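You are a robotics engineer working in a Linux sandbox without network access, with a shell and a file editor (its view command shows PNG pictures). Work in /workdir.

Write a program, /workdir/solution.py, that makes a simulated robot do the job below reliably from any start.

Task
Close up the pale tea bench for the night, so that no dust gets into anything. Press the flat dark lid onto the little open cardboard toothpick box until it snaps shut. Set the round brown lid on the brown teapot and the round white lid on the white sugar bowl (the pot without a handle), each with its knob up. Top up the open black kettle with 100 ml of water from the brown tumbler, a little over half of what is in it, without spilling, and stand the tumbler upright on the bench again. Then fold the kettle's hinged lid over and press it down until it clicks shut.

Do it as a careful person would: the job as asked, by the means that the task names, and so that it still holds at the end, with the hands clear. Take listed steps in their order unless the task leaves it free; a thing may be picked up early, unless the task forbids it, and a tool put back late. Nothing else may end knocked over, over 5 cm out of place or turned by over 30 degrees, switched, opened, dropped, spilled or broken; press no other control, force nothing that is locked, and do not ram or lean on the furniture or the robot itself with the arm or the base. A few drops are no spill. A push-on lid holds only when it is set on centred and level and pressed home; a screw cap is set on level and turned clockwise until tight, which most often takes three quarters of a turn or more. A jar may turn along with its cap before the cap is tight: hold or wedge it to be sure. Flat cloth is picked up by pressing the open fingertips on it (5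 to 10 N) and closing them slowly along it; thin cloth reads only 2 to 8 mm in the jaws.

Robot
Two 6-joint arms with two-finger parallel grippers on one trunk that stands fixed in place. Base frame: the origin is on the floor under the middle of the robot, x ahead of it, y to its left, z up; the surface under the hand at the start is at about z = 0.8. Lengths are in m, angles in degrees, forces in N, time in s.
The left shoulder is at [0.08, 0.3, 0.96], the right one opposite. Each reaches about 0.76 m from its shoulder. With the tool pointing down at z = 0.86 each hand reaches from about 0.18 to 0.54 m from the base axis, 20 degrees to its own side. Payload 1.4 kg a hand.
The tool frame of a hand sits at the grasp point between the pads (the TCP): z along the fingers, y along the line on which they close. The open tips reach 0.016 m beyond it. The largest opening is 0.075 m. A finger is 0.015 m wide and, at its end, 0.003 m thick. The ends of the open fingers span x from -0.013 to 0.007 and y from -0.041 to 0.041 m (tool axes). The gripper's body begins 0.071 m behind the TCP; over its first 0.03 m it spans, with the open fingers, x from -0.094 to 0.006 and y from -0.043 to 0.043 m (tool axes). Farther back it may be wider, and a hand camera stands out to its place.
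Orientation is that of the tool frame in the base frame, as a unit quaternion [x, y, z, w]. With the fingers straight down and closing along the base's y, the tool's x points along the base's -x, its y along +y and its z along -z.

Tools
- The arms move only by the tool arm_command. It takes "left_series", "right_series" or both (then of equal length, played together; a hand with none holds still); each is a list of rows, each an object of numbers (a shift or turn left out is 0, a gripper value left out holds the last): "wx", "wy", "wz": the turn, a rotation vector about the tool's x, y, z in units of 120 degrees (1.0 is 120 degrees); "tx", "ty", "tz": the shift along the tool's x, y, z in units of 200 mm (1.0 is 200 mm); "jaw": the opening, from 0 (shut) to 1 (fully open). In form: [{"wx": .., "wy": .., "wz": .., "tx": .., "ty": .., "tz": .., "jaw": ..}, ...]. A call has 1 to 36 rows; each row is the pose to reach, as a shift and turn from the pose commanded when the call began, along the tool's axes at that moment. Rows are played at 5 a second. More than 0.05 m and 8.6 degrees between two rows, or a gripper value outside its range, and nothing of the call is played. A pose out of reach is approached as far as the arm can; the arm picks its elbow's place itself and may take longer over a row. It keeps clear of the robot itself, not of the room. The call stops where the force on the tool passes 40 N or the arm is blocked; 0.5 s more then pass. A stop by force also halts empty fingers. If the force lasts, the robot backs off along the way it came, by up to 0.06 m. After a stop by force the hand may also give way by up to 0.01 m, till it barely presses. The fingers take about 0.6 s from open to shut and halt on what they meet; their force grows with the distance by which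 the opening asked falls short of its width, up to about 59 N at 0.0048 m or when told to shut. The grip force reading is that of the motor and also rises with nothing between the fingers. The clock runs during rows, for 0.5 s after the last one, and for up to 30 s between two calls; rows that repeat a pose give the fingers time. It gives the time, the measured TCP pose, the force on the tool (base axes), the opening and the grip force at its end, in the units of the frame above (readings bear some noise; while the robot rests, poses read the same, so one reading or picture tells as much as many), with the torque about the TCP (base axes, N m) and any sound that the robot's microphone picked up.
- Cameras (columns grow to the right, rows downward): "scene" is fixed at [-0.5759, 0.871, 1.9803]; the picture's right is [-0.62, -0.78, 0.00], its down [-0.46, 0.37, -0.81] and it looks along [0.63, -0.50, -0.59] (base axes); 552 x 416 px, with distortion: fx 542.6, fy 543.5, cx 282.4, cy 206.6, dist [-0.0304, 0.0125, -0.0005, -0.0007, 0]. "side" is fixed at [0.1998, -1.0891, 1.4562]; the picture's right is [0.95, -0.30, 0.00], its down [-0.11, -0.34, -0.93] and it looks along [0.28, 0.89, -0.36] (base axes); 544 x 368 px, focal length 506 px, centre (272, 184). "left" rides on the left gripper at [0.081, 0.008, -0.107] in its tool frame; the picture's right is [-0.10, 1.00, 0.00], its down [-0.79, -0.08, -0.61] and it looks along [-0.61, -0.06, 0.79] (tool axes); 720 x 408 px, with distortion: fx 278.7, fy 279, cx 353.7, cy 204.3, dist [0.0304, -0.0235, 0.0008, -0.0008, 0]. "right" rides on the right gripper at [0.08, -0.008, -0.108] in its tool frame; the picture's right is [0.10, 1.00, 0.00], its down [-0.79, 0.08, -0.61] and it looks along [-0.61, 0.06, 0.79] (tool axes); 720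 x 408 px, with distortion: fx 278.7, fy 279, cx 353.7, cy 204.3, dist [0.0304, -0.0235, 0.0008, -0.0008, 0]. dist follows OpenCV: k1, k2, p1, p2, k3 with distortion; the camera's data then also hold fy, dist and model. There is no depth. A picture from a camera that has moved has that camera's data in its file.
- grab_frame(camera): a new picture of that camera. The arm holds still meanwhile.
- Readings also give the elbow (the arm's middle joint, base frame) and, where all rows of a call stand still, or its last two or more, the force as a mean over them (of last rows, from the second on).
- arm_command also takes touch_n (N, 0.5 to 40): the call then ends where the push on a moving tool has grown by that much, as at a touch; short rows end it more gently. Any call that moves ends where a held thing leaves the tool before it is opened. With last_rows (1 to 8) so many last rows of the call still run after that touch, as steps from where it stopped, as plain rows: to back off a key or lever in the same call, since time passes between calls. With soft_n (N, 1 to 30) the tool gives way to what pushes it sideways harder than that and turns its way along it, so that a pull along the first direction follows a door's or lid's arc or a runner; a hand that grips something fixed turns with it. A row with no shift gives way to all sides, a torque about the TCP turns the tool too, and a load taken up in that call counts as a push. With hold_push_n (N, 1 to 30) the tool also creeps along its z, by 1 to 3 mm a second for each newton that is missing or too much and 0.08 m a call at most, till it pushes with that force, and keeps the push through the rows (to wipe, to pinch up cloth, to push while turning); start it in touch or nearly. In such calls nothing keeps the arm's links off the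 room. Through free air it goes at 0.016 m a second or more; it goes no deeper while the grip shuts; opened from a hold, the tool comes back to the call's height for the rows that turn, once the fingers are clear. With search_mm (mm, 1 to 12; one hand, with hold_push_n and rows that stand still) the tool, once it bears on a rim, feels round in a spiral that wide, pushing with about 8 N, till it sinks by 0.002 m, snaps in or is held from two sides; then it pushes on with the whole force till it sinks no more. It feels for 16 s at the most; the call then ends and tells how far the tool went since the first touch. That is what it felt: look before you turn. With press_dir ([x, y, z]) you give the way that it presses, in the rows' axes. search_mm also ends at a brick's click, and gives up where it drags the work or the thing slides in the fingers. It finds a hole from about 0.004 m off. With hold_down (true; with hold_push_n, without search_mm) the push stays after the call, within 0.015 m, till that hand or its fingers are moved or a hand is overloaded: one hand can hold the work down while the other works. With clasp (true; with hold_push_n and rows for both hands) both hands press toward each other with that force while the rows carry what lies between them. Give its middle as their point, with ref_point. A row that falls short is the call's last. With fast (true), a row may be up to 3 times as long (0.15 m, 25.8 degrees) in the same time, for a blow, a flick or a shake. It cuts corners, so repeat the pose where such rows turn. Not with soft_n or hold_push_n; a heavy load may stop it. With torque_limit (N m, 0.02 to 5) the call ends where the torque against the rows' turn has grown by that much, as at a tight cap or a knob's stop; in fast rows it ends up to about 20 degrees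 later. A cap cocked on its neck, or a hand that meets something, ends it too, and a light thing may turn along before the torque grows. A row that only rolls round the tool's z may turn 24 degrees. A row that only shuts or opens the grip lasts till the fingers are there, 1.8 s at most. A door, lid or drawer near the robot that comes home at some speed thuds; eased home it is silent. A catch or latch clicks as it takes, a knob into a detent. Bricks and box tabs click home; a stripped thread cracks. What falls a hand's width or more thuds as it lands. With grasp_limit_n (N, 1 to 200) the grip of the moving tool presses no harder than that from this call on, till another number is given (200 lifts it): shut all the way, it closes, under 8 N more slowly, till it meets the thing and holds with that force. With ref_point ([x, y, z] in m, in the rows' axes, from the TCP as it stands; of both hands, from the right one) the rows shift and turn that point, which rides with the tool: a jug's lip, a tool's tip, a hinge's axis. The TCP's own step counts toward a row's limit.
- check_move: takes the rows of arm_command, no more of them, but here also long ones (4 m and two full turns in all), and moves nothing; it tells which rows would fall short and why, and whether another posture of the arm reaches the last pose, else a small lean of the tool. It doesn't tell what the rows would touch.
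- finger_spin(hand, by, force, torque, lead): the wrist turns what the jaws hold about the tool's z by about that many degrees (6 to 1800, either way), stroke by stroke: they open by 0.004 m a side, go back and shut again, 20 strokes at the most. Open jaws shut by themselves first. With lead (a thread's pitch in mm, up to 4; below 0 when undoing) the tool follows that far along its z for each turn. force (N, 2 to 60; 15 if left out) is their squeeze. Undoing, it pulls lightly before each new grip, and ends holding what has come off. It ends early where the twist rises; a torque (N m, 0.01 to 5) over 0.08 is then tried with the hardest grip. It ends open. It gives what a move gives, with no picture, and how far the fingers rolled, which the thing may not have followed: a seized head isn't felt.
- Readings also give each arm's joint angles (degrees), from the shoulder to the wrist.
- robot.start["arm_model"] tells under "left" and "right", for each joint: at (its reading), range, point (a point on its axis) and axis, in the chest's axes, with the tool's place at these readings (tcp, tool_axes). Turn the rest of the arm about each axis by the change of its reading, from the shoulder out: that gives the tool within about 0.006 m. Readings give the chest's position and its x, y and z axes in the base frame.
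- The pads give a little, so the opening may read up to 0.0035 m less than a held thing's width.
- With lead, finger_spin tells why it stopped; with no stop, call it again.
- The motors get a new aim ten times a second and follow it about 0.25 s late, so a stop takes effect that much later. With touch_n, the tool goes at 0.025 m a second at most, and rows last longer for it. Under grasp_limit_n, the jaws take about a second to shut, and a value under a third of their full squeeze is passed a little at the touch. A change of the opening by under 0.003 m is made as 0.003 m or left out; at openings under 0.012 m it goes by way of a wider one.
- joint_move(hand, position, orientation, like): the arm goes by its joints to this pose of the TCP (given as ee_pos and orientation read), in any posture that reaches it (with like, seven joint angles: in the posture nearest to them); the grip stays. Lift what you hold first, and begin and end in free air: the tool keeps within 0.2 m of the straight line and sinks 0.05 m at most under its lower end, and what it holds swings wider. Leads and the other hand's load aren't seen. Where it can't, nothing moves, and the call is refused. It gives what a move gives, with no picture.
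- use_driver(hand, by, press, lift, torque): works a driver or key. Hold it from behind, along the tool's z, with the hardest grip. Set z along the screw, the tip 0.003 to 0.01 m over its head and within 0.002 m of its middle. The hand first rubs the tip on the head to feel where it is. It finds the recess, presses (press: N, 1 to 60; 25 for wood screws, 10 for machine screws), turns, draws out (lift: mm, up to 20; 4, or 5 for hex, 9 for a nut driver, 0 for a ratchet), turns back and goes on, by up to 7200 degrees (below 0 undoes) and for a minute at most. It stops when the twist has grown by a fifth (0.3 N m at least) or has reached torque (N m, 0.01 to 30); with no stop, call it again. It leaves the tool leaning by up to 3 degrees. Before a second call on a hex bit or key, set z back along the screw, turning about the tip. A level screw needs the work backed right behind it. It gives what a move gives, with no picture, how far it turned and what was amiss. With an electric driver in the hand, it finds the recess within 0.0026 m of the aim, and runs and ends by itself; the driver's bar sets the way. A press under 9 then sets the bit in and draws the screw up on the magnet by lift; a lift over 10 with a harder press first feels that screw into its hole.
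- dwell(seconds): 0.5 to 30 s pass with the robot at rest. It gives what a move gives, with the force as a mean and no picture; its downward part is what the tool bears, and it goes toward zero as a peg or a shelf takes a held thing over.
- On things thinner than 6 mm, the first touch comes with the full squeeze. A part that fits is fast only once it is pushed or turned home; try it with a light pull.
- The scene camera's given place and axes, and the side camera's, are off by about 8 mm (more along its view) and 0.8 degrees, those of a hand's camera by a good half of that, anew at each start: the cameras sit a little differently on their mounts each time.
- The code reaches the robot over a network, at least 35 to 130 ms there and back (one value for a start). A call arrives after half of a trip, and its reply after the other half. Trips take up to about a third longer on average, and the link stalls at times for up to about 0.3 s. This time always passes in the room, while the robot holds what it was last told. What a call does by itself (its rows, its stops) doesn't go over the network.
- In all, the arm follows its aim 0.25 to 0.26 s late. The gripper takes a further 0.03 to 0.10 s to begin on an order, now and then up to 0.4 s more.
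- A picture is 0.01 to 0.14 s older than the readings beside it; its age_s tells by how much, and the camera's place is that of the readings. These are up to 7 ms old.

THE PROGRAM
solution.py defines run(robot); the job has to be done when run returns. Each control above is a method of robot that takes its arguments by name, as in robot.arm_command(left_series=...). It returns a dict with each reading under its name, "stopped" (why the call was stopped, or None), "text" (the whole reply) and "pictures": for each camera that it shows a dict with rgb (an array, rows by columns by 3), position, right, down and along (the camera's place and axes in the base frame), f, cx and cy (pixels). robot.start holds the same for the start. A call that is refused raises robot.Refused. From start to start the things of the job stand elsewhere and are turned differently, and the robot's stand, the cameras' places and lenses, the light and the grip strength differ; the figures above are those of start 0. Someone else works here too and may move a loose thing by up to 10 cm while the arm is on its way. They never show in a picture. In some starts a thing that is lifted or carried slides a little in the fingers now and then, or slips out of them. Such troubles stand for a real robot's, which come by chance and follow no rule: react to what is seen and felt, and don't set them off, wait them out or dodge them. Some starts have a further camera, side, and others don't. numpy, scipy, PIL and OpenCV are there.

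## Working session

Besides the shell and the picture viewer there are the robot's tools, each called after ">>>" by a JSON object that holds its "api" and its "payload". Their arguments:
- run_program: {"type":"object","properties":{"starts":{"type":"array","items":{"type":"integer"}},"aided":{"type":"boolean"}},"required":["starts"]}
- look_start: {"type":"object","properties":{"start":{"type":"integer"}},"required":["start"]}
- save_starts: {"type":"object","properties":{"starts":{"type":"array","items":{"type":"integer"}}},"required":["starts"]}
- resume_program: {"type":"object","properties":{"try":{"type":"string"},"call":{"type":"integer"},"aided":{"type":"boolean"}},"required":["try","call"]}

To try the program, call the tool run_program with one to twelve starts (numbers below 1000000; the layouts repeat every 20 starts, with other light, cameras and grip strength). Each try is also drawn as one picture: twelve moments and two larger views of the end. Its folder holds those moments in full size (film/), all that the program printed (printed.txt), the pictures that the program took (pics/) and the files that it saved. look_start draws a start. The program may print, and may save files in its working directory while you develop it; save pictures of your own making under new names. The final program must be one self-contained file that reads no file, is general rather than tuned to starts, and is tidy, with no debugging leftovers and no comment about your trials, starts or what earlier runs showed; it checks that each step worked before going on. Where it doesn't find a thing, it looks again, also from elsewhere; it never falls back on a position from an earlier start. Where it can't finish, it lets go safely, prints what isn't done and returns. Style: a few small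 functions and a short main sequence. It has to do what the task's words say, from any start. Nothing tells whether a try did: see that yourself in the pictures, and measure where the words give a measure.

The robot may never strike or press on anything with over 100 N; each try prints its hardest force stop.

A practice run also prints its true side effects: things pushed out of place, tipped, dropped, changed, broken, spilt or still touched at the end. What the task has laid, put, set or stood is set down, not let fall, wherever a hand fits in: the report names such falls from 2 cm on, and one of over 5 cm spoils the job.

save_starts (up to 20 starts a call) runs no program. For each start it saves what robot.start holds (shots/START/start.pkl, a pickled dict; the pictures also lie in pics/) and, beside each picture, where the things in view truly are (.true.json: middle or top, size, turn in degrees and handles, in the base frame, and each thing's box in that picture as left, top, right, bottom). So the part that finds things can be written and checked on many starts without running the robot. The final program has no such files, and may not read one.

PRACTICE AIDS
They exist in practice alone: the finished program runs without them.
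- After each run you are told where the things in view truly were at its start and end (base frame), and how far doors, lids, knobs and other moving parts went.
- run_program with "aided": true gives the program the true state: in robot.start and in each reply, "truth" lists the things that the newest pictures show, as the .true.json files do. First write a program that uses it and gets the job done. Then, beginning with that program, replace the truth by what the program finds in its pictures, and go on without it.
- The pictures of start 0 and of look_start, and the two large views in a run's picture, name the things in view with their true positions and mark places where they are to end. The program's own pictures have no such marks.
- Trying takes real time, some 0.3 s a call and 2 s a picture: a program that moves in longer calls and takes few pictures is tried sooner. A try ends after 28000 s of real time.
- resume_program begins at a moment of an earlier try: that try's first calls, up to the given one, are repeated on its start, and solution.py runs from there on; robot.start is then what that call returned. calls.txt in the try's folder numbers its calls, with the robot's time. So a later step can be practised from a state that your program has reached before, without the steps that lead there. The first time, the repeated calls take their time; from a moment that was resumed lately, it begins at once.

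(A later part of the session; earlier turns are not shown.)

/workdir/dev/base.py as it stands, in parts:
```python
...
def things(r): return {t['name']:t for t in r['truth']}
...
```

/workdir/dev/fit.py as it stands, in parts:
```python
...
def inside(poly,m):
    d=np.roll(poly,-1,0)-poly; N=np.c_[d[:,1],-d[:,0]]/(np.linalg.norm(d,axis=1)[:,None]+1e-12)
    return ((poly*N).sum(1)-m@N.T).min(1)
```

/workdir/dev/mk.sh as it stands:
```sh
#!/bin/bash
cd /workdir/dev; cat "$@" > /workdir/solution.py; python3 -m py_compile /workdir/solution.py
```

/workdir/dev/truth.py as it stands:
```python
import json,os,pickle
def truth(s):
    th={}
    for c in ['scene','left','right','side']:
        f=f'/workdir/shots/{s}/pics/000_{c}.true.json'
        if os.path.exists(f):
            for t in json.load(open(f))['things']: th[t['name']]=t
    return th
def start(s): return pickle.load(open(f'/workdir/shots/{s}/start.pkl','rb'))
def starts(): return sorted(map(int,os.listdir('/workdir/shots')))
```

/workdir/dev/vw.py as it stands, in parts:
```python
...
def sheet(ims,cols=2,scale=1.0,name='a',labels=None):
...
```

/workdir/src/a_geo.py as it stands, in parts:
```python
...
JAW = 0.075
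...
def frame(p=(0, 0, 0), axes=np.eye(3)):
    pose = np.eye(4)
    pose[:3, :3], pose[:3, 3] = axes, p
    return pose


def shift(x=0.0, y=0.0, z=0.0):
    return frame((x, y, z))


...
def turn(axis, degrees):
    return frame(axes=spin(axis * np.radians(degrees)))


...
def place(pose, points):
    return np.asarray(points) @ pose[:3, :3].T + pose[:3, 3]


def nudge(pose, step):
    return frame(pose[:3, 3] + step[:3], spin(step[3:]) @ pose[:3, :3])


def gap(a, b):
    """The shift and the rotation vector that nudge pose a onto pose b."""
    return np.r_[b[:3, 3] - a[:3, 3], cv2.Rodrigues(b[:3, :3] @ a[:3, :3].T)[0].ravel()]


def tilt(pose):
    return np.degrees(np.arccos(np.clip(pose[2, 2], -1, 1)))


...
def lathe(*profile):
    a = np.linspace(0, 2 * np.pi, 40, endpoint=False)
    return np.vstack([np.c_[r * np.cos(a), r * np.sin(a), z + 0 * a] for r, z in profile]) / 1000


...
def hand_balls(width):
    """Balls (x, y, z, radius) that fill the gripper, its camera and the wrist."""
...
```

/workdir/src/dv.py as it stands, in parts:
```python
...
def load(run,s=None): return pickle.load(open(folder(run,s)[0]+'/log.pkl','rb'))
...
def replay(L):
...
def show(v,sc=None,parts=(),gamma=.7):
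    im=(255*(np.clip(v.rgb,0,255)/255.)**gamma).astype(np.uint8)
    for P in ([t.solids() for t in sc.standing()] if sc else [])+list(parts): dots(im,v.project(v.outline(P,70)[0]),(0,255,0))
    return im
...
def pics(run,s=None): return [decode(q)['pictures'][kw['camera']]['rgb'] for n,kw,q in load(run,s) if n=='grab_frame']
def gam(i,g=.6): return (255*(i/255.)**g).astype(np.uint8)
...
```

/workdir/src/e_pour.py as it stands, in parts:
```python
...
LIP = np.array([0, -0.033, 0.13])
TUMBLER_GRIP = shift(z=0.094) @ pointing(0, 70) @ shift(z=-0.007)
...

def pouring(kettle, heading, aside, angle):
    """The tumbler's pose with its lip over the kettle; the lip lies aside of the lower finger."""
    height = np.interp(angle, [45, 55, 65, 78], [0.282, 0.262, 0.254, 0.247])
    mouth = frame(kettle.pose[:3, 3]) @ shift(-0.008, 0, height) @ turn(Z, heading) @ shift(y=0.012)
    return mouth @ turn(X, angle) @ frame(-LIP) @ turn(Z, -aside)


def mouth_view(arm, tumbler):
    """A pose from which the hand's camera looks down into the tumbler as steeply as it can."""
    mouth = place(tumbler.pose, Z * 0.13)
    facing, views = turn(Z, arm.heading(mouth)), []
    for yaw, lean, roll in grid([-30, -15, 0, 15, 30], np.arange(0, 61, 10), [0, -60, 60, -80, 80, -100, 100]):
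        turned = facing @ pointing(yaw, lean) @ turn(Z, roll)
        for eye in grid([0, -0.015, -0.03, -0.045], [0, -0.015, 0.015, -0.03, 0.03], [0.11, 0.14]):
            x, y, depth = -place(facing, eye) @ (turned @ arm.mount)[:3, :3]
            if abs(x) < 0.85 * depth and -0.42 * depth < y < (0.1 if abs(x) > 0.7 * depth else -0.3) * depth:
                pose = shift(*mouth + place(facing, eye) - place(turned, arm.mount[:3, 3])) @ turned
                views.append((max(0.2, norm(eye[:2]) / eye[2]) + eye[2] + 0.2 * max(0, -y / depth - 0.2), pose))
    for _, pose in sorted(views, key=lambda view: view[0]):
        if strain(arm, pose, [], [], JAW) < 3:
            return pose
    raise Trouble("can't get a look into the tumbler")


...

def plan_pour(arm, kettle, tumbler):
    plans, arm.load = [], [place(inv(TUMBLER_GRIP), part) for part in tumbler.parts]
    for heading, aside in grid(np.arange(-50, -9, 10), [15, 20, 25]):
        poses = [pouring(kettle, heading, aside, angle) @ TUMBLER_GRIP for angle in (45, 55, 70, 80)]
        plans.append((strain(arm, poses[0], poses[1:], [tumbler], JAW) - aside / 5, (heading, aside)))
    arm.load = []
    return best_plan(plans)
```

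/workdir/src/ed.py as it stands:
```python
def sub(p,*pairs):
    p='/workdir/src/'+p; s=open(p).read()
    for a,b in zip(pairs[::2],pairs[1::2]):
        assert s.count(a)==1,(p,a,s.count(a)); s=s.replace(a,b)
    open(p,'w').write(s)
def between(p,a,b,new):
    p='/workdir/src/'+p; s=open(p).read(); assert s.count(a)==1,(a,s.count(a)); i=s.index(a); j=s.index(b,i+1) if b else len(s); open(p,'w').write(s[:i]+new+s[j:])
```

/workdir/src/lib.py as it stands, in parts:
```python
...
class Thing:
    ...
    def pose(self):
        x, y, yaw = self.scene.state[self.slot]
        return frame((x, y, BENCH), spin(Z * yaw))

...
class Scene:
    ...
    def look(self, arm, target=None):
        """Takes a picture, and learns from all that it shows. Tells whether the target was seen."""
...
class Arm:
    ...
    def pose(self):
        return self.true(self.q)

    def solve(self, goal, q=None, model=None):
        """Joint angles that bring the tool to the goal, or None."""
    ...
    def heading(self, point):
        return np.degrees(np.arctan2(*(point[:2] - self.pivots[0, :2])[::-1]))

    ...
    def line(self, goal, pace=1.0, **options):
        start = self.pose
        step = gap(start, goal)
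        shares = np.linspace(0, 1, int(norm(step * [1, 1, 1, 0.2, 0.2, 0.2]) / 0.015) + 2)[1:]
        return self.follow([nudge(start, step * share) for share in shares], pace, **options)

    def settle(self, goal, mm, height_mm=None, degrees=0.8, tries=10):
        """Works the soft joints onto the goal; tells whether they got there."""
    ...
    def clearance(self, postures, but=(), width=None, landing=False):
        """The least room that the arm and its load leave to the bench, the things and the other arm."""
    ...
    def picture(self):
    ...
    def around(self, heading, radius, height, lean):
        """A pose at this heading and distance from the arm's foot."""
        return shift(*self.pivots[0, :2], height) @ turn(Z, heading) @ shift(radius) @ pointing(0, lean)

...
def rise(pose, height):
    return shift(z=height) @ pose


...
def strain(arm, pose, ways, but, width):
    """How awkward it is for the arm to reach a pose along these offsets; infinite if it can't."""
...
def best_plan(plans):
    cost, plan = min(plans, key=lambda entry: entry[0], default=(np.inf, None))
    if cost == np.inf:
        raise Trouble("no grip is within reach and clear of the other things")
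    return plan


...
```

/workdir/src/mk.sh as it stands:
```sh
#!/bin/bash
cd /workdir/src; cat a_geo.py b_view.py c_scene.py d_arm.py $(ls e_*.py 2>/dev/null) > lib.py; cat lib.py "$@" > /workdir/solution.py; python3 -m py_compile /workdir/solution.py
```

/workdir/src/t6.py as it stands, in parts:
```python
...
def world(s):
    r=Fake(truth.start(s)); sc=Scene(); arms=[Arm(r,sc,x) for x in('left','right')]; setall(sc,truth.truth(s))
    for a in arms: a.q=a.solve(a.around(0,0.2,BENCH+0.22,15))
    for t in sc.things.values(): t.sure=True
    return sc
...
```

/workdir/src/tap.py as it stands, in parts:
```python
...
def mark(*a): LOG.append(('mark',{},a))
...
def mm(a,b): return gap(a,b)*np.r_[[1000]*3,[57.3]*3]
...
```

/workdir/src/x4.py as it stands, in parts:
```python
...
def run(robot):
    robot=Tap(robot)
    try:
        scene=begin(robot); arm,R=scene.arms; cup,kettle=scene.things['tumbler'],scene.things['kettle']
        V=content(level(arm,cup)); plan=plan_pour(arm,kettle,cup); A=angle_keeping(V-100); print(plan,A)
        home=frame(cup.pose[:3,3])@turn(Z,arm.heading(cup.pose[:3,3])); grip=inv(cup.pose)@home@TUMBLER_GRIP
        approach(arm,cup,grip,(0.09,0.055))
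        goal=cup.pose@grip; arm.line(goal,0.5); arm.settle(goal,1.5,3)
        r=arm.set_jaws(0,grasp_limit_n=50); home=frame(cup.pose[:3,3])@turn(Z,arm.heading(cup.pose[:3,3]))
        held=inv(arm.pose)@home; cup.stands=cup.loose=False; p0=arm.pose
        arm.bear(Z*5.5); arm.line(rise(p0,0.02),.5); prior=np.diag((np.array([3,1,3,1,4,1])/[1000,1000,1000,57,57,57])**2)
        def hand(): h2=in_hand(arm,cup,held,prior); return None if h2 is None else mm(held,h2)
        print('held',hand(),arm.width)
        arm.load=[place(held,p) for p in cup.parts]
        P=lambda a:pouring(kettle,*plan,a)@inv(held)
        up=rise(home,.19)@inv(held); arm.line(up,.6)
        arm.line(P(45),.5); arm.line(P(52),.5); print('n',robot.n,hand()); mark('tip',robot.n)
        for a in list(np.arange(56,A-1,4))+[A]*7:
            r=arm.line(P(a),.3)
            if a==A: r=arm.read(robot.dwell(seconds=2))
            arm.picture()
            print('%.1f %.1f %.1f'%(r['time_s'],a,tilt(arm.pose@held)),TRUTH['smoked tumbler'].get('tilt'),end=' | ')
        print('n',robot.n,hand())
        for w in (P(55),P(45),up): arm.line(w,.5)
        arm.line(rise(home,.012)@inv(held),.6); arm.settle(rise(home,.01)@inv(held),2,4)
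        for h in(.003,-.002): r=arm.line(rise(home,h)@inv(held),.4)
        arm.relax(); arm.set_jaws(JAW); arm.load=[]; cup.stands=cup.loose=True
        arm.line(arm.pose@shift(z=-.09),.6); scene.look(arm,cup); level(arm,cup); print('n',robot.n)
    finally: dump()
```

View /workdir/view/a.png

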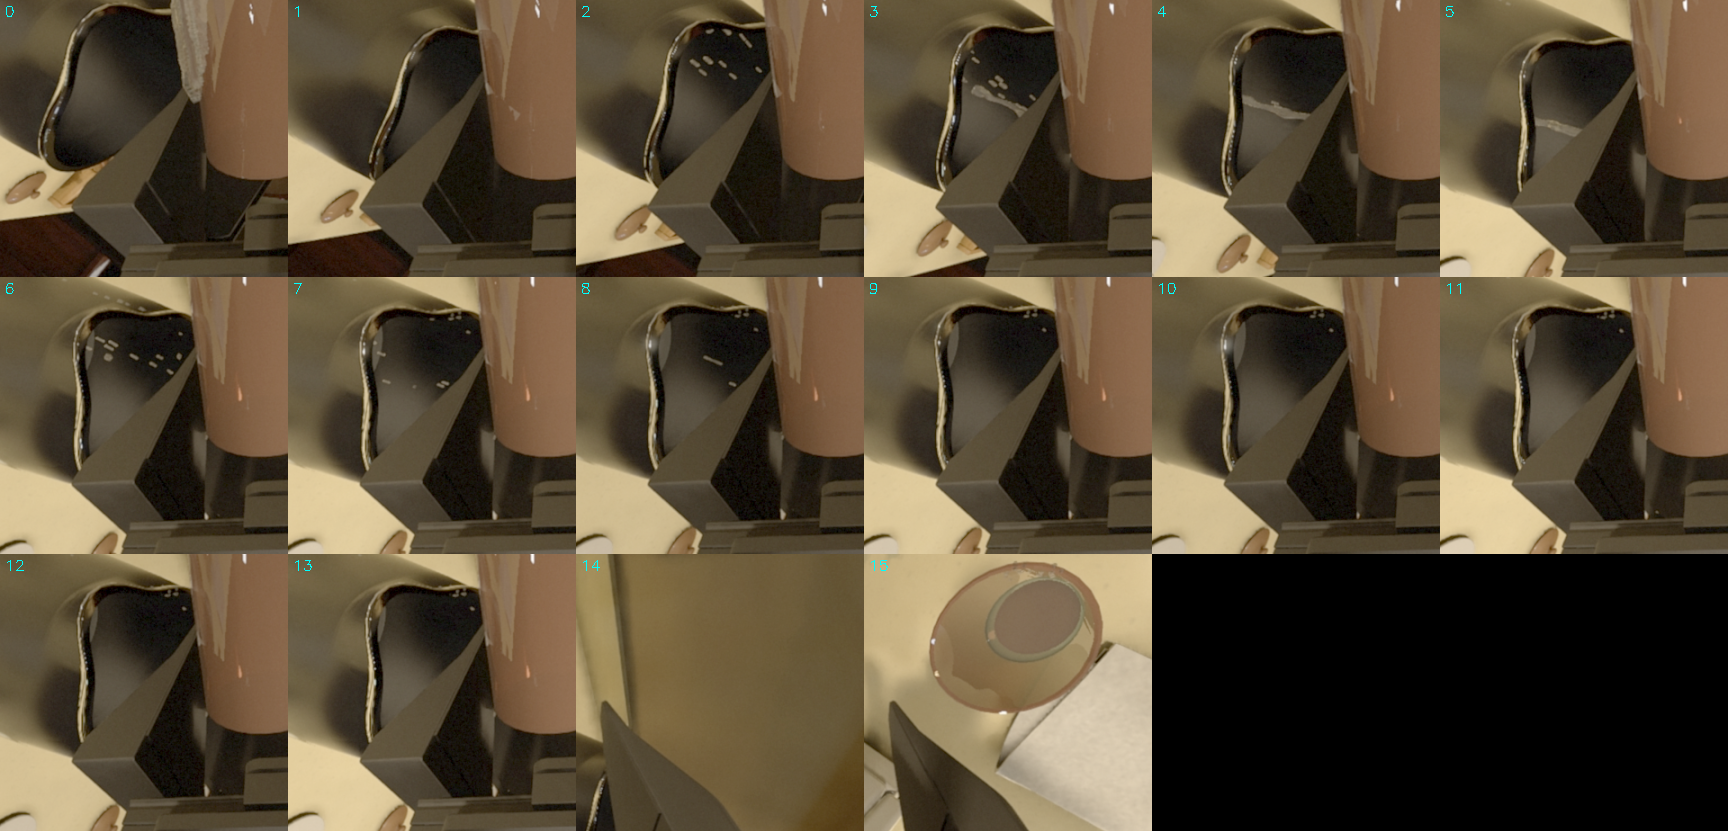

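```bash
cd /workdir/src; python3 - <<'E'
from dv import *
P=pics(12)
sheet([gam(P[i][0:330,100:480],.55) for i in (10,11,12,16)],2,2)
E
```

```text
(no output)
```

View /workdir/view/a.png

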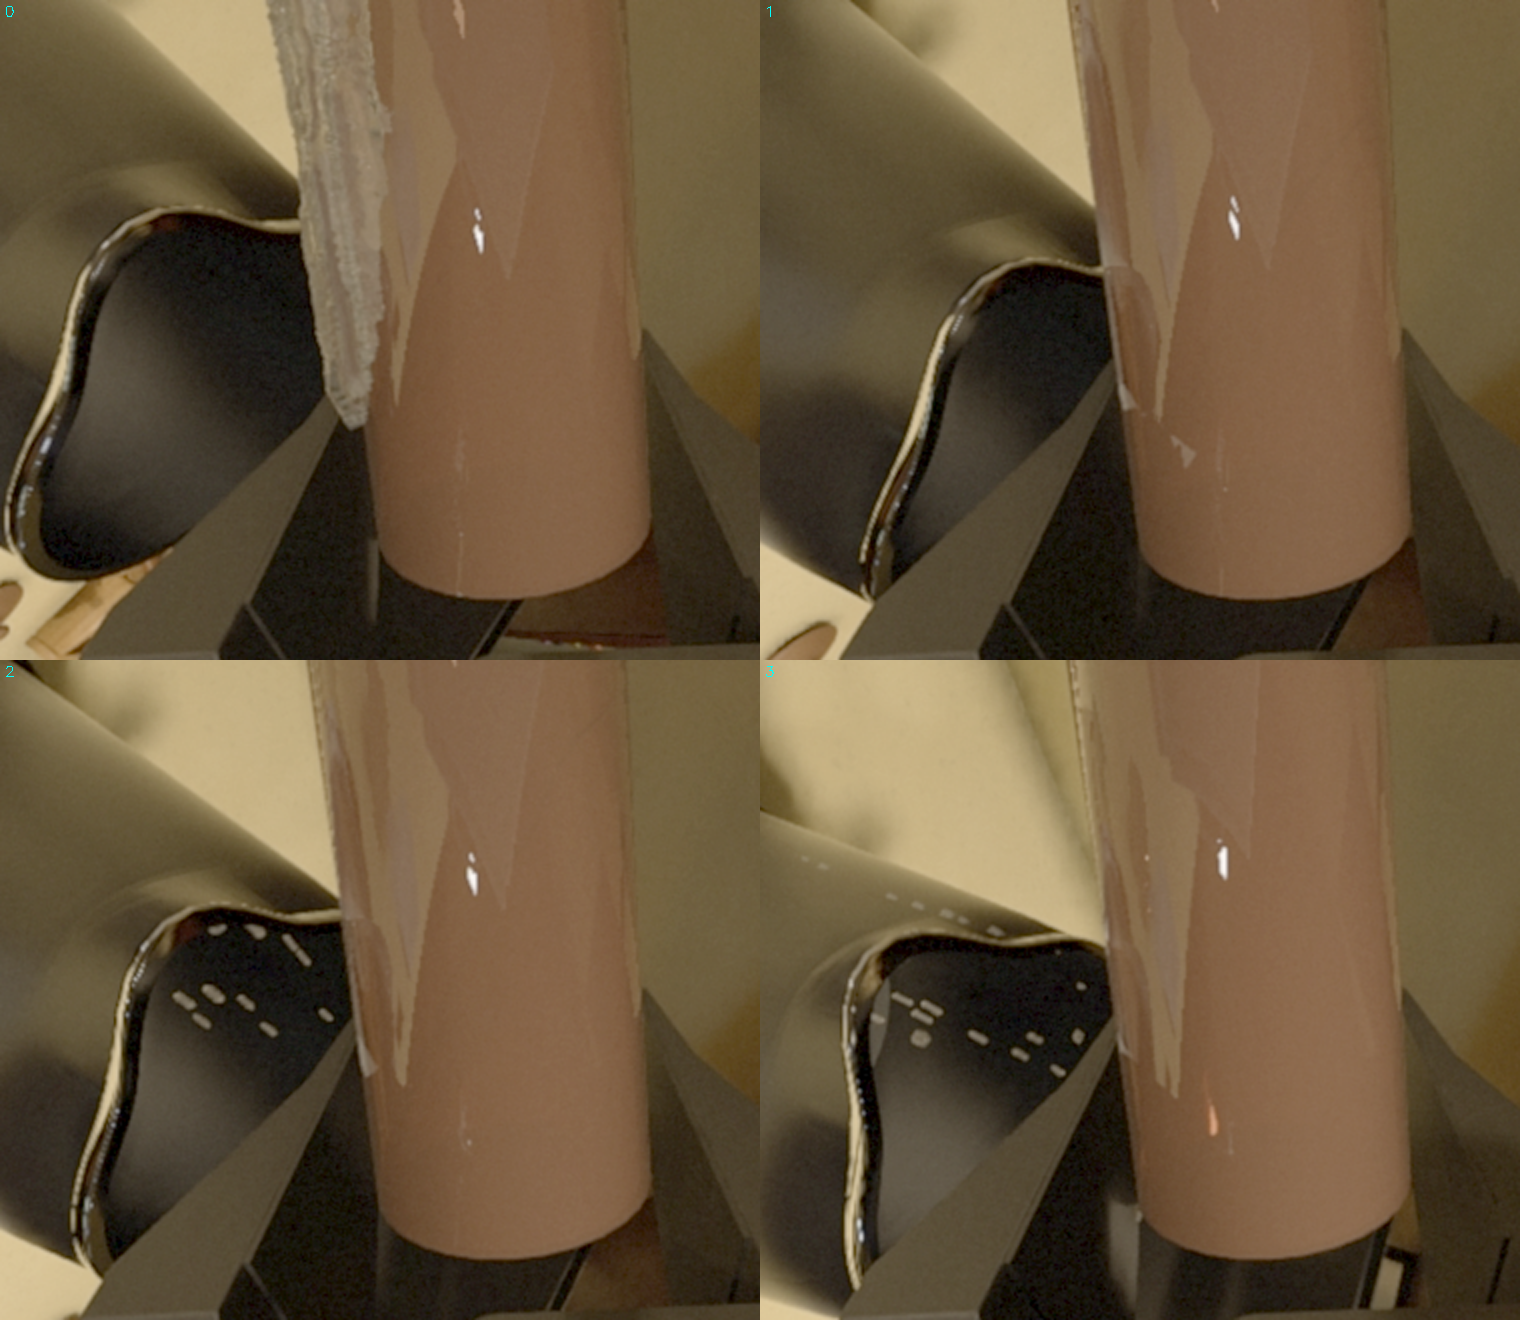

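```bash
cd /workdir/src
python3 - <<'E'
from ed import *
sub('e_pour.py','''    mouth = frame(kettle.pose[:3, 3]) @ shift(-0.008, 0, height) @ turn(Z, heading) @ shift(y=0.012)
    return mouth @ turn(X, angle) @ frame(-LIP) @ turn(Z, -aside)''','''    back = np.interp(angle, [45, 60], [-0.012, -0.002])
    return kettle.pose @ shift(back, -0.02, height) @ turn(Z, heading) @ turn(X, angle) @ frame(-LIP) @ turn(Z, -aside)''')
sub('e_pour.py','np.arange(-50, -9, 10)','np.arange(30, 71, 10)')
E
./mk.sh; python3 - <<'E'
from t6 import *
for s in(3,17,12,8,5,0):
    sc=world(s); a=sc.arms[0]; k,t=sc.things['kettle'],sc.things['tumbler']; p=plan_pour(a,k,t); print(s,*p,end=' ')
    g=TUMBLER_GRIP; t.stands=False; a.load=[place(inv(g),lathe(*[(27+6.5*z/130,z) for z in range(0,131,13)]))]; a.width=.0657
    home=frame(t.pose[:3,3])@turn(Z,a.heading(t.pose[:3,3])); q0=a.solve(home@g,a.solve(a.around(0,.45,.95,60)))
    poses=[home@g,rise(home,.19)@g]+[pouring(k,*p,x)@g for x in(45,55,65,80)]; Q=[q0]; ok=True
    for A,B in zip(poses,poses[1:]):
        for f in np.linspace(0,1,12)[1:]:
            q=a.solve(nudge(A,gap(A,B)*f),Q[-1])
            if q is None: ok=False;break
            Q.append(q)
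    Q=np.array(Q); print(ok,[round(a.clearance(Q[i:i+11])*1000) for i in range(11,len(Q)-5,11)],np.degrees(np.minimum(Q-a.limits[:,0],a.limits[:,1]-Q).min(0))[2:].round())
E
```

```text
3 70 25 True [10, 2, 2, 9] [27. 46. 67. 40.]
17 60 25 True [8, 9, 9, 13] [32. 44. 64. 29.]
12 60 25 True [8, 9, 9, 13] [27. 41. 59. 28.]
8 60 25 True [8, 9, 9, 13] [25. 41. 65. 32.]
5 60 25 True [8, 9, 9, 13] [49. 48. 69. 33.]
0 60 25 True [8, 9, 9, 13] [37. 44. 65. 31.]
```

```bash
cd /workdir/src; cat > t8.py <<'E'
from t6 import *
sc=world(3); a=sc.arms[0]; k,t=sc.things['kettle'],sc.things['tumbler']; g=TUMBLER_GRIP; t.stands=False
B=np.vstack([hand_balls(.0657),np.c_[place(inv(g),lathe(*[(27+6.5*z/130,z) for z in range(0,131,13)])),np.zeros(440)]])
for aside in(15,20,25):
  for h in(40,50,60,70):
    o=[]
    for ang in(45,55,65,78):
        T=pouring(k,h,aside,ang)@g; P=place(inv(k.pose)@T,B[:,:3]); D=np.array([(P@w[:,:3].T+w[:,3]).max(1)-B[:,3] for w in k.walls[:len(k.parts)]])*1000
        q=a.solve(T,a.solve(a.around(-15,.55,1.05,60)))
        o.append('body %2.0f(%d) flap %2.0f(%d) J4 %s'%(D[:-1].min(),D[:-1].min(0).argmin(),D[-1].min(),D[-1].argmin(),'--' if q is None else '%2.0f'%np.degrees(q[2])))
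    print(aside,h,' | '.join(o))
E
python3 t8.py
```

```text
15 40 body  9(171) flap 45(458) J4 23 | body  8(172) flap 39(419) J4 48 | body 13(211) flap 34(419) J4 58 | body 21(171) flap 28(6) J4 69
15 50 body  9(172) flap 45(13) J4 43 | body  9(211) flap 35(13) J4 55 | body 13(211) flap 27(13) J4 62 | body 21(9) flap 24(13) J4 71
15 60 body 10(128) flap 37(13) J4 50 | body  7(167) flap 25(13) J4 59 | body 13(211) flap 22(13) J4 63 | body 21(9) flap 22(13) J4 69
15 70 body  7(130) flap 36(13) J4 53 | body  2(170) flap 22(13) J4 58 | body  9(170) flap 19(13) J4 61 | body 21(9) flap 18(13) J4 65
20 40 body  9(171) flap 45(458) J4 -- | body  8(173) flap 39(419) J4 31 | body 13(211) flap 34(420) J4 48 | body 21(172) flap 28(6) J4 62
20 50 body  9(172) flap 48(13) J4 21 | body  9(211) flap 37(13) J4 44 | body 13(211) flap 29(13) J4 54 | body 22(7) flap 25(13) J4 64
20 60 body 10(129) flap 39(13) J4 39 | body  7(168) flap 26(13) J4 50 | body 13(211) flap 24(13) J4 56 | body 22(7) flap 23(13) J4 63
20 70 body  7(131) flap 38(13) J4 44 | body  2(170) flap 25(13) J4 50 | body  9(171) flap 21(13) J4 53 | body 21(211) flap 18(5) J4 58
25 40 body  9(172) flap 45(419) J4 -- | body  8(173) flap 39(420) J4 -- | body 13(212) flap 32(6) J4 31 | body 21(172) flap 28(6) J4 53
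25 50 body  9(173) flap 50(458) J4 -- | body  9(212) flap 39(13) J4 23 | body 13(212) flap 30(13) J4 42 | body 23(7) flap 26(13) J4 55
25 60 body 10(170) flap 40(13) J4 -- | body  7(169) flap 28(13) J4 37 | body 13(212) flap 25(13) J4 45 | body 23(7) flap 24(13) J4 54
25 70 body  7(131) flap 40(13) J4 29 | body  2(171) flap 27(13) J4 39 | body  9(171) flap 22(13) J4 43 | body 21(211) flap 17(5) J4 49
```

```bash
cd /workdir/src; python3 - <<'E'
from ed import *
between('e_pour.py','def pouring(','def mouth_view','''def pouring(kettle, heading, angle):
    """The tumbler's pose with its lip over the kettle. The lip lies to one side of the lower finger, and
    so far in that what creeps back along the wall still drips inside."""
    height = np.interp(angle, [45, 55, 65, 78], [0.292, 0.273, 0.261, 0.248])
    return kettle.pose @ shift(-0.003, -0.018, height) @ turn(Z, heading) @ turn(X, angle) @ frame(-LIP) @ turn(Z, -17)


''')
between('e_pour.py','def plan_pour(',None,'''def plan_pour(arm, kettle, tumbler):
    plans, arm.load = [], [place(inv(TUMBLER_GRIP), part) for part in tumbler.parts]
    for heading in range(35, 71, 5):
        poses = [pouring(kettle, heading, angle) @ TUMBLER_GRIP for angle in (45, 55, 70, 80)]
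        plans.append((strain(arm, poses[0], poses[1:], [tumbler], JAW) + abs(heading - 50) / 20, heading))
    arm.load = []
    return best_plan(plans)
''')
sub('x4.py','*plan','plan')
between('x4.py',"        arm.line(P(45),.5);","        for w in (P(55)",'''        arm.line(P(42),.5); arm.settle(P(45),4,4,1,3); print('n',robot.n,hand()); mark('tip',robot.n)
        for a in [52]+list(A-np.array([13,9,6,3.5,2,1,.4,0,0,0])):
            r=arm.line(P(a),.3)
            arm.picture()
            print('%.1f %.1f %.1f'%(r['time_s'],a,tilt(arm.pose@held)),mm(P(a)@held@frame(LIP),arm.pose@held@frame(LIP))[:3].round(),end=' | ')
        print('n',robot.n,hand())
''')
E
./mk.sh tap.py x4.py; python3 - <<'E'
from t6 import *
for s in(3,17,12,8,5,0):
    sc=world(s); a=sc.arms[0]; k,t=sc.things['kettle'],sc.things['tumbler']; p=plan_pour(a,k,t); print(s,p,end=' ')
    g=TUMBLER_GRIP; t.stands=False; a.load=[place(inv(g),lathe(*[(27+6.5*z/130,z) for z in range(0,131,13)]))]; a.width=.0657
    home=frame(t.pose[:3,3])@turn(Z,a.heading(t.pose[:3,3])); q0=a.solve(home@g,a.solve(a.around(0,.45,.95,60)))
    poses=[home@g,rise(home,.22)@g]+[pouring(k,p,x)@g for x in(42,55,65,80)]; Q=[q0]; ok=True
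    for A,B in zip(poses,poses[1:]):
        for f in np.linspace(0,1,12)[1:]:
            q=a.solve(nudge(A,gap(A,B)*f),Q[-1])
            if q is None: ok=False;break
            Q.append(q)
    Q=np.array(Q); print(ok,[round(a.clearance(Q[i:i+11])*1000) for i in range(11,len(Q)-5,11)],np.degrees(np.minimum(Q-a.limits[:,0],a.limits[:,1]-Q).min(0))[2:].round())
E
sed -i 's/rise(home,.19)/rise(home,.22)/' x4.py; ./mk.sh tap.py x4.py
```

```text
3 55 True [9, 9, 14, 20] [29. 52. 72. 34.]
17 50 True [9, 8, 13, 20] [34. 50. 57. 28.]
12 50 True [10, 8, 13, 20] [27. 41. 51. 26.]
8 50 True [9, 8, 13, 20] [25. 41. 58. 29.]
5 50 True [9, 8, 13, 20] [49. 48. 62. 30.]
0 50 True [9, 8, 13, 20] [37. 44. 57. 28.]
```

```bash
cd /workdir/src; python3 - <<'E'
from ed import *
between('e_pour.py','    height = np.interp(angle, [45','def mouth_view','''    back = np.interp(angle, [42, 55, 65], [0.03, 0.006, 0])
    height = np.interp(angle, [42, 55, 65, 78], [0.285, 0.278, 0.264, 0.248])
    lip = kettle.pose @ shift(-0.003, -0.018, height) @ turn(Z, heading) @ shift(y=back)
    return lip @ turn(X, angle) @ frame(-LIP) @ turn(Z, -17)


''')
sub('x4.py','arm.settle(P(45),4','arm.settle(P(42),4')
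sub('x4.py','(P(55),P(45),up)','(P(55),P(42),up)')
sub('e_pour.py','(45, 55, 70, 80)','(42, 55, 70, 80)')
E
./mk.sh tap.py x4.py; cat > t8.py <<'E'
from t6 import *
for s in(3,17,12,0):
    sc=world(s); a=sc.arms[0]; k,t=sc.things['kettle'],sc.things['tumbler']; p=plan_pour(a,k,t); print(s,p,end=' ')
    g=TUMBLER_GRIP; t.stands=False; a.load=[place(inv(g),lathe(*[(27+6.5*z/130,z) for z in range(0,131,13)]))]; a.width=.0657
    home=frame(t.pose[:3,3])@turn(Z,a.heading(t.pose[:3,3])); q0=a.solve(home@g,a.solve(a.around(0,.45,.95,60)))
    poses=[home@g,rise(home,.22)@g]+[pouring(k,p,x)@g for x in(42,55,65,80)]; Q=[q0]; ok=True
    for A,B in zip(poses,poses[1:]):
        for f in np.linspace(0,1,12)[1:]:
            q=a.solve(nudge(A,gap(A,B)*f),Q[-1])
            if q is None: ok=False;break
            Q.append(q)
    Q=np.array(Q); print(ok,[round(a.clearance(Q[i:i+11])*1000) for i in range(11,len(Q)-5,11)],np.degrees(np.minimum(Q-a.limits[:,0],a.limits[:,1]-Q).min(0))[2:].round())
E
python3 t8.py
```

```text
3 60 True [21, 20, 22, 21] [31. 54. 74. 36.]
17 55 True [22, 19, 20, 22] [31. 51. 59. 30.]
12 50 True [22, 19, 19, 20] [27. 41. 48. 26.]
0 50 True [22, 19, 19, 20] [37. 44. 55. 28.]
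```

>>> {"api": "run_program", "payload": {"starts": [12], "aided": true}}

```text
start 12: the program ran to its end; ended at 113 s after 74 calls; force stops 0; side effects: none; picture: runs/013_start12/film.png
truly, at the start (base frame, m): empty toothpick box middle [0.287, 0.19, 0.81], turned -155.0 degrees; teapot lid middle [0.32, -0.063, 0.816], turned 103.0 degrees; brown teapot middle [0.465, -0.219, 0.847], turned -7.0 degrees; sugar bowl lid middle [0.345, 0.086, 0.818], turned -155.0 degrees; sugar bowl middle [0.48, 0.03, 0.832], turned 90.0 degrees; smoked tumbler middle [0.48, 0.38, 0.865], turned 90.0 degrees; kettle middle [0.54, 0.187, 0.914], turned -90.0 degrees; tea bench top [0.48, -0.05, 0.8], turned 90.0 degrees; kettle lid middle [0.541, 0.165, 1.072], turned to 82.0 degrees (shut 0.0, open 82.0); toothpick box lid middle [0.33, 0.28, 0.804], turned 90.0 degrees; blue teacup middle [0.4, -0.45, 0.836], turned -140.0 degrees; white guest towel middle [0.374, 0.44, 0.812], its own corners [[0.428, 0.378, 0.803], [0.431, 0.383, 0.809], [0.453, 0.397, 0.807], [0.429, 0.376, 0.819]], 29% lying open; kettle switch middle [0.443, 0.163, 0.838], turned to 0.0 degrees (shut 0.0, open 14.0); tea tray middle [0.44, -0.54, 0.825], turned 90.0 degrees; kettle base middle [0.54, 0.218, 0.811], turned -90.0 degrees; teaspoon middle [0.51, -0.55, 0.816], turned 95.0 degrees
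truly, at the end (base frame, m): empty toothpick box middle [0.287, 0.19, 0.81], turned -155.0 degrees; teapot lid middle [0.32, -0.063, 0.816], turned 103.0 degrees; brown teapot middle [0.465, -0.219, 0.847], turned -7.0 degrees; sugar bowl lid middle [0.345, 0.086, 0.818], turned -155.0 degrees; sugar bowl middle [0.48, 0.03, 0.832], turned 90.0 degrees; smoked tumbler middle [0.482, 0.38, 0.865], turned 90.0 degrees; kettle middle [0.54, 0.187, 0.914], turned -90.0 degrees; tea bench top [0.48, -0.05, 0.8], turned 90.0 degrees; kettle lid middle [0.541, 0.165, 1.072], turned to 82.0 degrees (shut 0.0, open 82.0); white guest towel middle [0.374, 0.44, 0.812], its own corners [[0.428, 0.378, 0.803], [0.431, 0.383, 0.809], [0.453, 0.397, 0.807], [0.429, 0.376, 0.819]], 29% lying open; blue teacup middle [0.4, -0.45, 0.836], turned -140.0 degrees; kettle base cord middle [0.736, 0.344, 0.827]; kettle base middle [0.54, 0.218, 0.811], turned -90.0 degrees; towel warmer plug middle [0.828, 0.51, 0.97], turned -90.0 degrees; kettle base plug middle [0.828, 0.37, 0.97], turned -90.0 degrees; towel warmer cord middle [0.784, 0.531, 0.84]
truly, parts that move: kettle lid turns from 0 (shut) to 82 (open) degrees: 82 at the start, 82 to 82 on the way, 82 at the end; kettle switch turns from 0 (shut) to 14 (open) degrees: 0 at the start, 0 to 0 on the way, 0 at the end; towel warmer switch turns from -7 (shut) to 7 (open) degrees: -7 at the start, -7 to -7 on the way, -7 at the end
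level 80.30717913809593 180.05443546308476
50 72.93526273444601
held [ 0.3  0.2 -0.2  0.  -0.1 -0.1] 0.0645
n 36 [-0.1  0.2 -0.3  0.1 -0.3 -0.2]
70.6 52.0 50.8 [  0.  -1. -12.] | 72.8 59.9 59.6 [-1. -1. -3.] | 74.3 63.9 64.2 [ 1.  0. -1.] | 75.5 66.9 67.1 [-0. -0.  2.] | 76.6 69.4 69.7 [1. 0. 1.] | 77.6 70.9 71.2 [1. 0. 2.] | 78.5 71.9 72.1 [ 0. -0.  1.] | 79.3 72.5 72.7 [ 0. -0. -0.] | 80.1 72.9 73.1 [-0.  0.  1.] | 80.9 72.9 73.2 [-0. -0.  0.] | 81.8 72.9 73.3 [0. 1. 0.] | n 59 [ 0.3  0.2 -0.5  0.1 -0.8 -0.1]
level 44.86962646744849 89.30091505048854
n 74
```

```bash
cd /workdir/src; python3 - <<'E'
from dv import *
P=pics(13); print(len(P))
sheet([gam(P[i][60:368,60:380],.55) for i in range(10,23)]+[gam(cv2.resize(P[i],None,fx=.44,fy=.44)) for i in(6,-1)],5,.9)
E
```

```text
25
```

View /workdir/view/a.png

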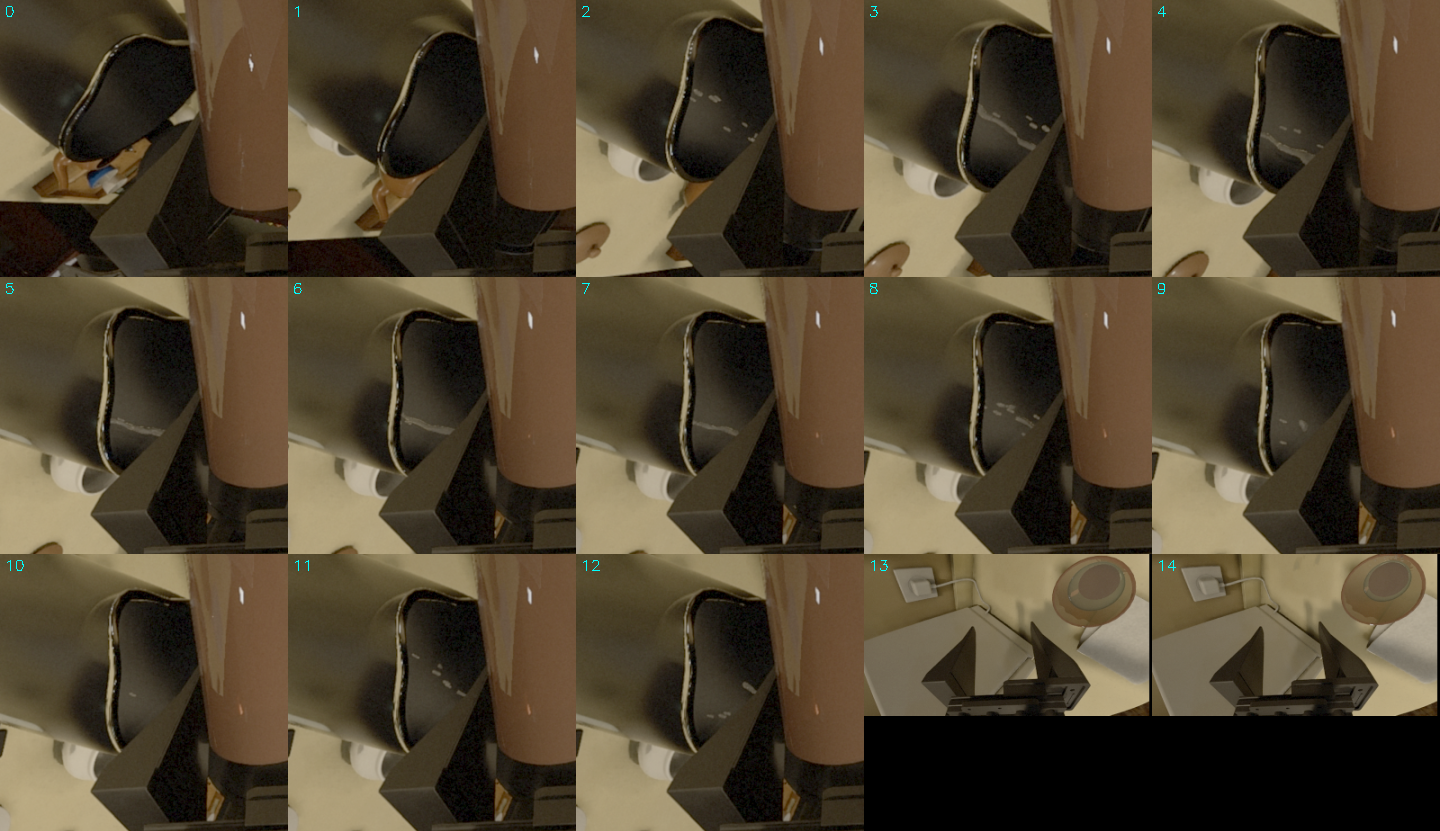

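```bash
cd /workdir/src; cp x4.py x5.py; python3 - <<'E'
from ed import *
sub('x5.py',"P=lambda a:pouring(kettle,plan,a)@inv(held)","P=lambda a:shift(-.1,.1,-.04)@pouring(kettle,plan,a)@inv(held)")
sub('x5.py',"[13,9,6,3.5,2,1,.4,0,0,0]","[13,9,6,3.5,2,1,.4,0,0,0,0,0,0,0,0]")
sub('x5.py',",mm(P(a)@held@frame(LIP),arm.pose@held@frame(LIP))[:3].round(),end",",TRUTH['smoked tumbler'].get('tilt'),end")
E
./mk.sh tap.py x5.py
```

```text
(no output)
```

>>> {"api": "run_program", "payload": {"starts": [17], "aided": true}}

```text
start 17: the program crashed; ended at 54 s after 30 calls; force stops 0; side effects: none; picture: runs/014_start17/film.png
truly, at the start (base frame, m): empty toothpick box middle [0.44, 0.13, 0.81], turned 91.0 degrees; teapot lid middle [0.455, -0.242, 0.816], turned 64.0 degrees; brown teapot middle [0.635, -0.225, 0.847], turned -157.0 degrees; sugar bowl lid middle [0.446, -0.023, 0.818], turned -161.0 degrees; sugar bowl middle [0.63, -0.02, 0.832], turned 90.0 degrees; smoked tumbler middle [0.63, 0.33, 0.865], turned 90.0 degrees; kettle middle [0.69, 0.137, 0.914], turned -90.0 degrees; tea bench top [0.63, -0.1, 0.8], turned 90.0 degrees; kettle lid middle [0.691, 0.115, 1.072], turned to 82.0 degrees (shut 0.0, open 82.0); toothpick box lid middle [0.48, 0.23, 0.804], turned 90.0 degrees; white guest towel middle [0.524, 0.39, 0.812], its own corners [[0.578, 0.328, 0.803], [0.581, 0.333, 0.809], [0.603, 0.347, 0.807], [0.579, 0.326, 0.819]], 29% lying open; blue teacup middle [0.55, -0.5, 0.836], turned -140.0 degrees; kettle switch middle [0.593, 0.113, 0.838], turned to 0.0 degrees (shut 0.0, open 14.0); kettle base middle [0.69, 0.168, 0.811], turned -90.0 degrees; tea tray middle [0.59, -0.59, 0.825], turned 90.0 degrees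; towel warmer switch middle [0.638, 0.59, 0.834], turned to -7.0 degrees (shut -7.0, open 7.0)
truly, at the end (base frame, m): empty toothpick box middle [0.44, 0.13, 0.81], turned 91.0 degrees; teapot lid middle [0.455, -0.242, 0.816], turned 64.0 degrees; brown teapot middle [0.635, -0.225, 0.847], turned -157.0 degrees; sugar bowl lid middle [0.446, -0.023, 0.818], turned -161.0 degrees; sugar bowl middle [0.63, -0.02, 0.832], turned 90.0 degrees; smoked tumbler middle [0.63, 0.33, 0.865], turned 90.0 degrees; kettle middle [0.69, 0.137, 0.914], turned -90.0 degrees; tea bench top [0.63, -0.1, 0.8], turned 90.0 degrees; kettle lid middle [0.691, 0.115, 1.072], turned to 82.0 degrees (shut 0.0, open 82.0); toothpick box lid middle [0.48, 0.23, 0.804], turned 90.0 degrees; kettle switch middle [0.593, 0.113, 0.838], turned to 0.0 degrees (shut 0.0, open 14.0); white guest towel middle [0.524, 0.39, 0.812], its own corners [[0.578, 0.328, 0.803], [0.581, 0.333, 0.809], [0.603, 0.347, 0.807], [0.579, 0.326, 0.819]], 29% lying open; blue teacup middle [0.55, -0.5, 0.836], turned -140.0 degrees; kettle base middle [0.69, 0.168, 0.811], turned -90.0 degrees; tea tray middle [0.59, -0.59, 0.825], turned 90.0 degrees
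truly, parts that move: kettle lid turns from 0 (shut) to 82 (open) degrees: 82 at the start, 82 to 82 on the way, 82 at the end; kettle switch turns from 0 (shut) to 14 (open) degrees: 0 at the start, 0 to 0 on the way, 0 at the end; towel warmer switch turns from -7 (shut) to 7 (open) degrees: -7 at the start, -7 to -7 on the way, -7 at the end
Traceback (most recent call last):
  File "solution.py", line 872, in run
    scene=begin(robot); arm,R=scene.arms; cup,kettle=scene.things['tumbler'],scene.things['kettle']
  File "solution.py", line 865, in begin
    survey(scene,scene.things.values(),True)
    ~~~~~~^^^^^^^^^^^^^^^^^^^^^^^^^^^^^^^^^^
  File "solution.py", line 662, in survey
    arm.go(arm.around(-heading * np.sign(arm.pivots[0, 1]), radius, BENCH + height, lean))
    ~~~~~~^^^^^^^^^^^^^^^^^^^^^^^^^^^^^^^^^^^^^^^^^^^^^^^^^^^^^^^^^^^^^^^^^^^^^^^^^^^^^^^^
  File "solution.py", line 609, in go
    raise Trouble(f"a pose is out of the {self.side} arm's reach")
<run_path>.Trouble: a pose is out of the right arm's reach
```

```bash
cd /workdir/src; cat t1.py; cat > t11.py <<'E'
from dv import *
import sys
run=int(sys.argv[1]); s=int(sys.argv[2]); ims=[]
for i,(sc,a,T) in enumerate(replay(load(run,s))):
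    if i>=int(sys.argv[3]): break
    sc.look(a); print(i,a.side,[t.name for t in sc.things.values() if not t.sure])
    ims.append(show(a.picture(),sc))
sheet(ims[:6],3,.9)
E
python3 t11.py 14 17 14
```

```text
from dv import *
import truth
for s in map(int,sys.argv[1:]) if sys.argv[1:] else runstarts(6):
    t0=time.time(); T0=truth.truth(s); o=[]
    for k,(sc,arm,T) in enumerate(replay(load(6,s))):
        sc.look(arm)
        o.append(''.join('-' if not t.stands else '?' if not t.sure else 'X' if norm(terr(t,T0)[:2])>35 or abs(terr(t,T0)[2])>10 else '.' for t in sc.things.values()))
    print(s,*o,round(time.time()-t0),'s',*[f'{terr(t,T0).round().astype(int)}' if t.stands else t.name+' MISSING' for t in sc.things.values()])
0 left ['teapot lid', 'sugar bowl', 'teapot', 'kettle']
1 right ['sugar bowl', 'kettle']
2 left ['kettle']
3 right ['kettle']
4 left ['kettle']
5 right ['kettle']
6 left ['kettle']
7 right ['kettle']
8 left ['kettle']
9 right ['kettle']
10 left ['kettle']
```

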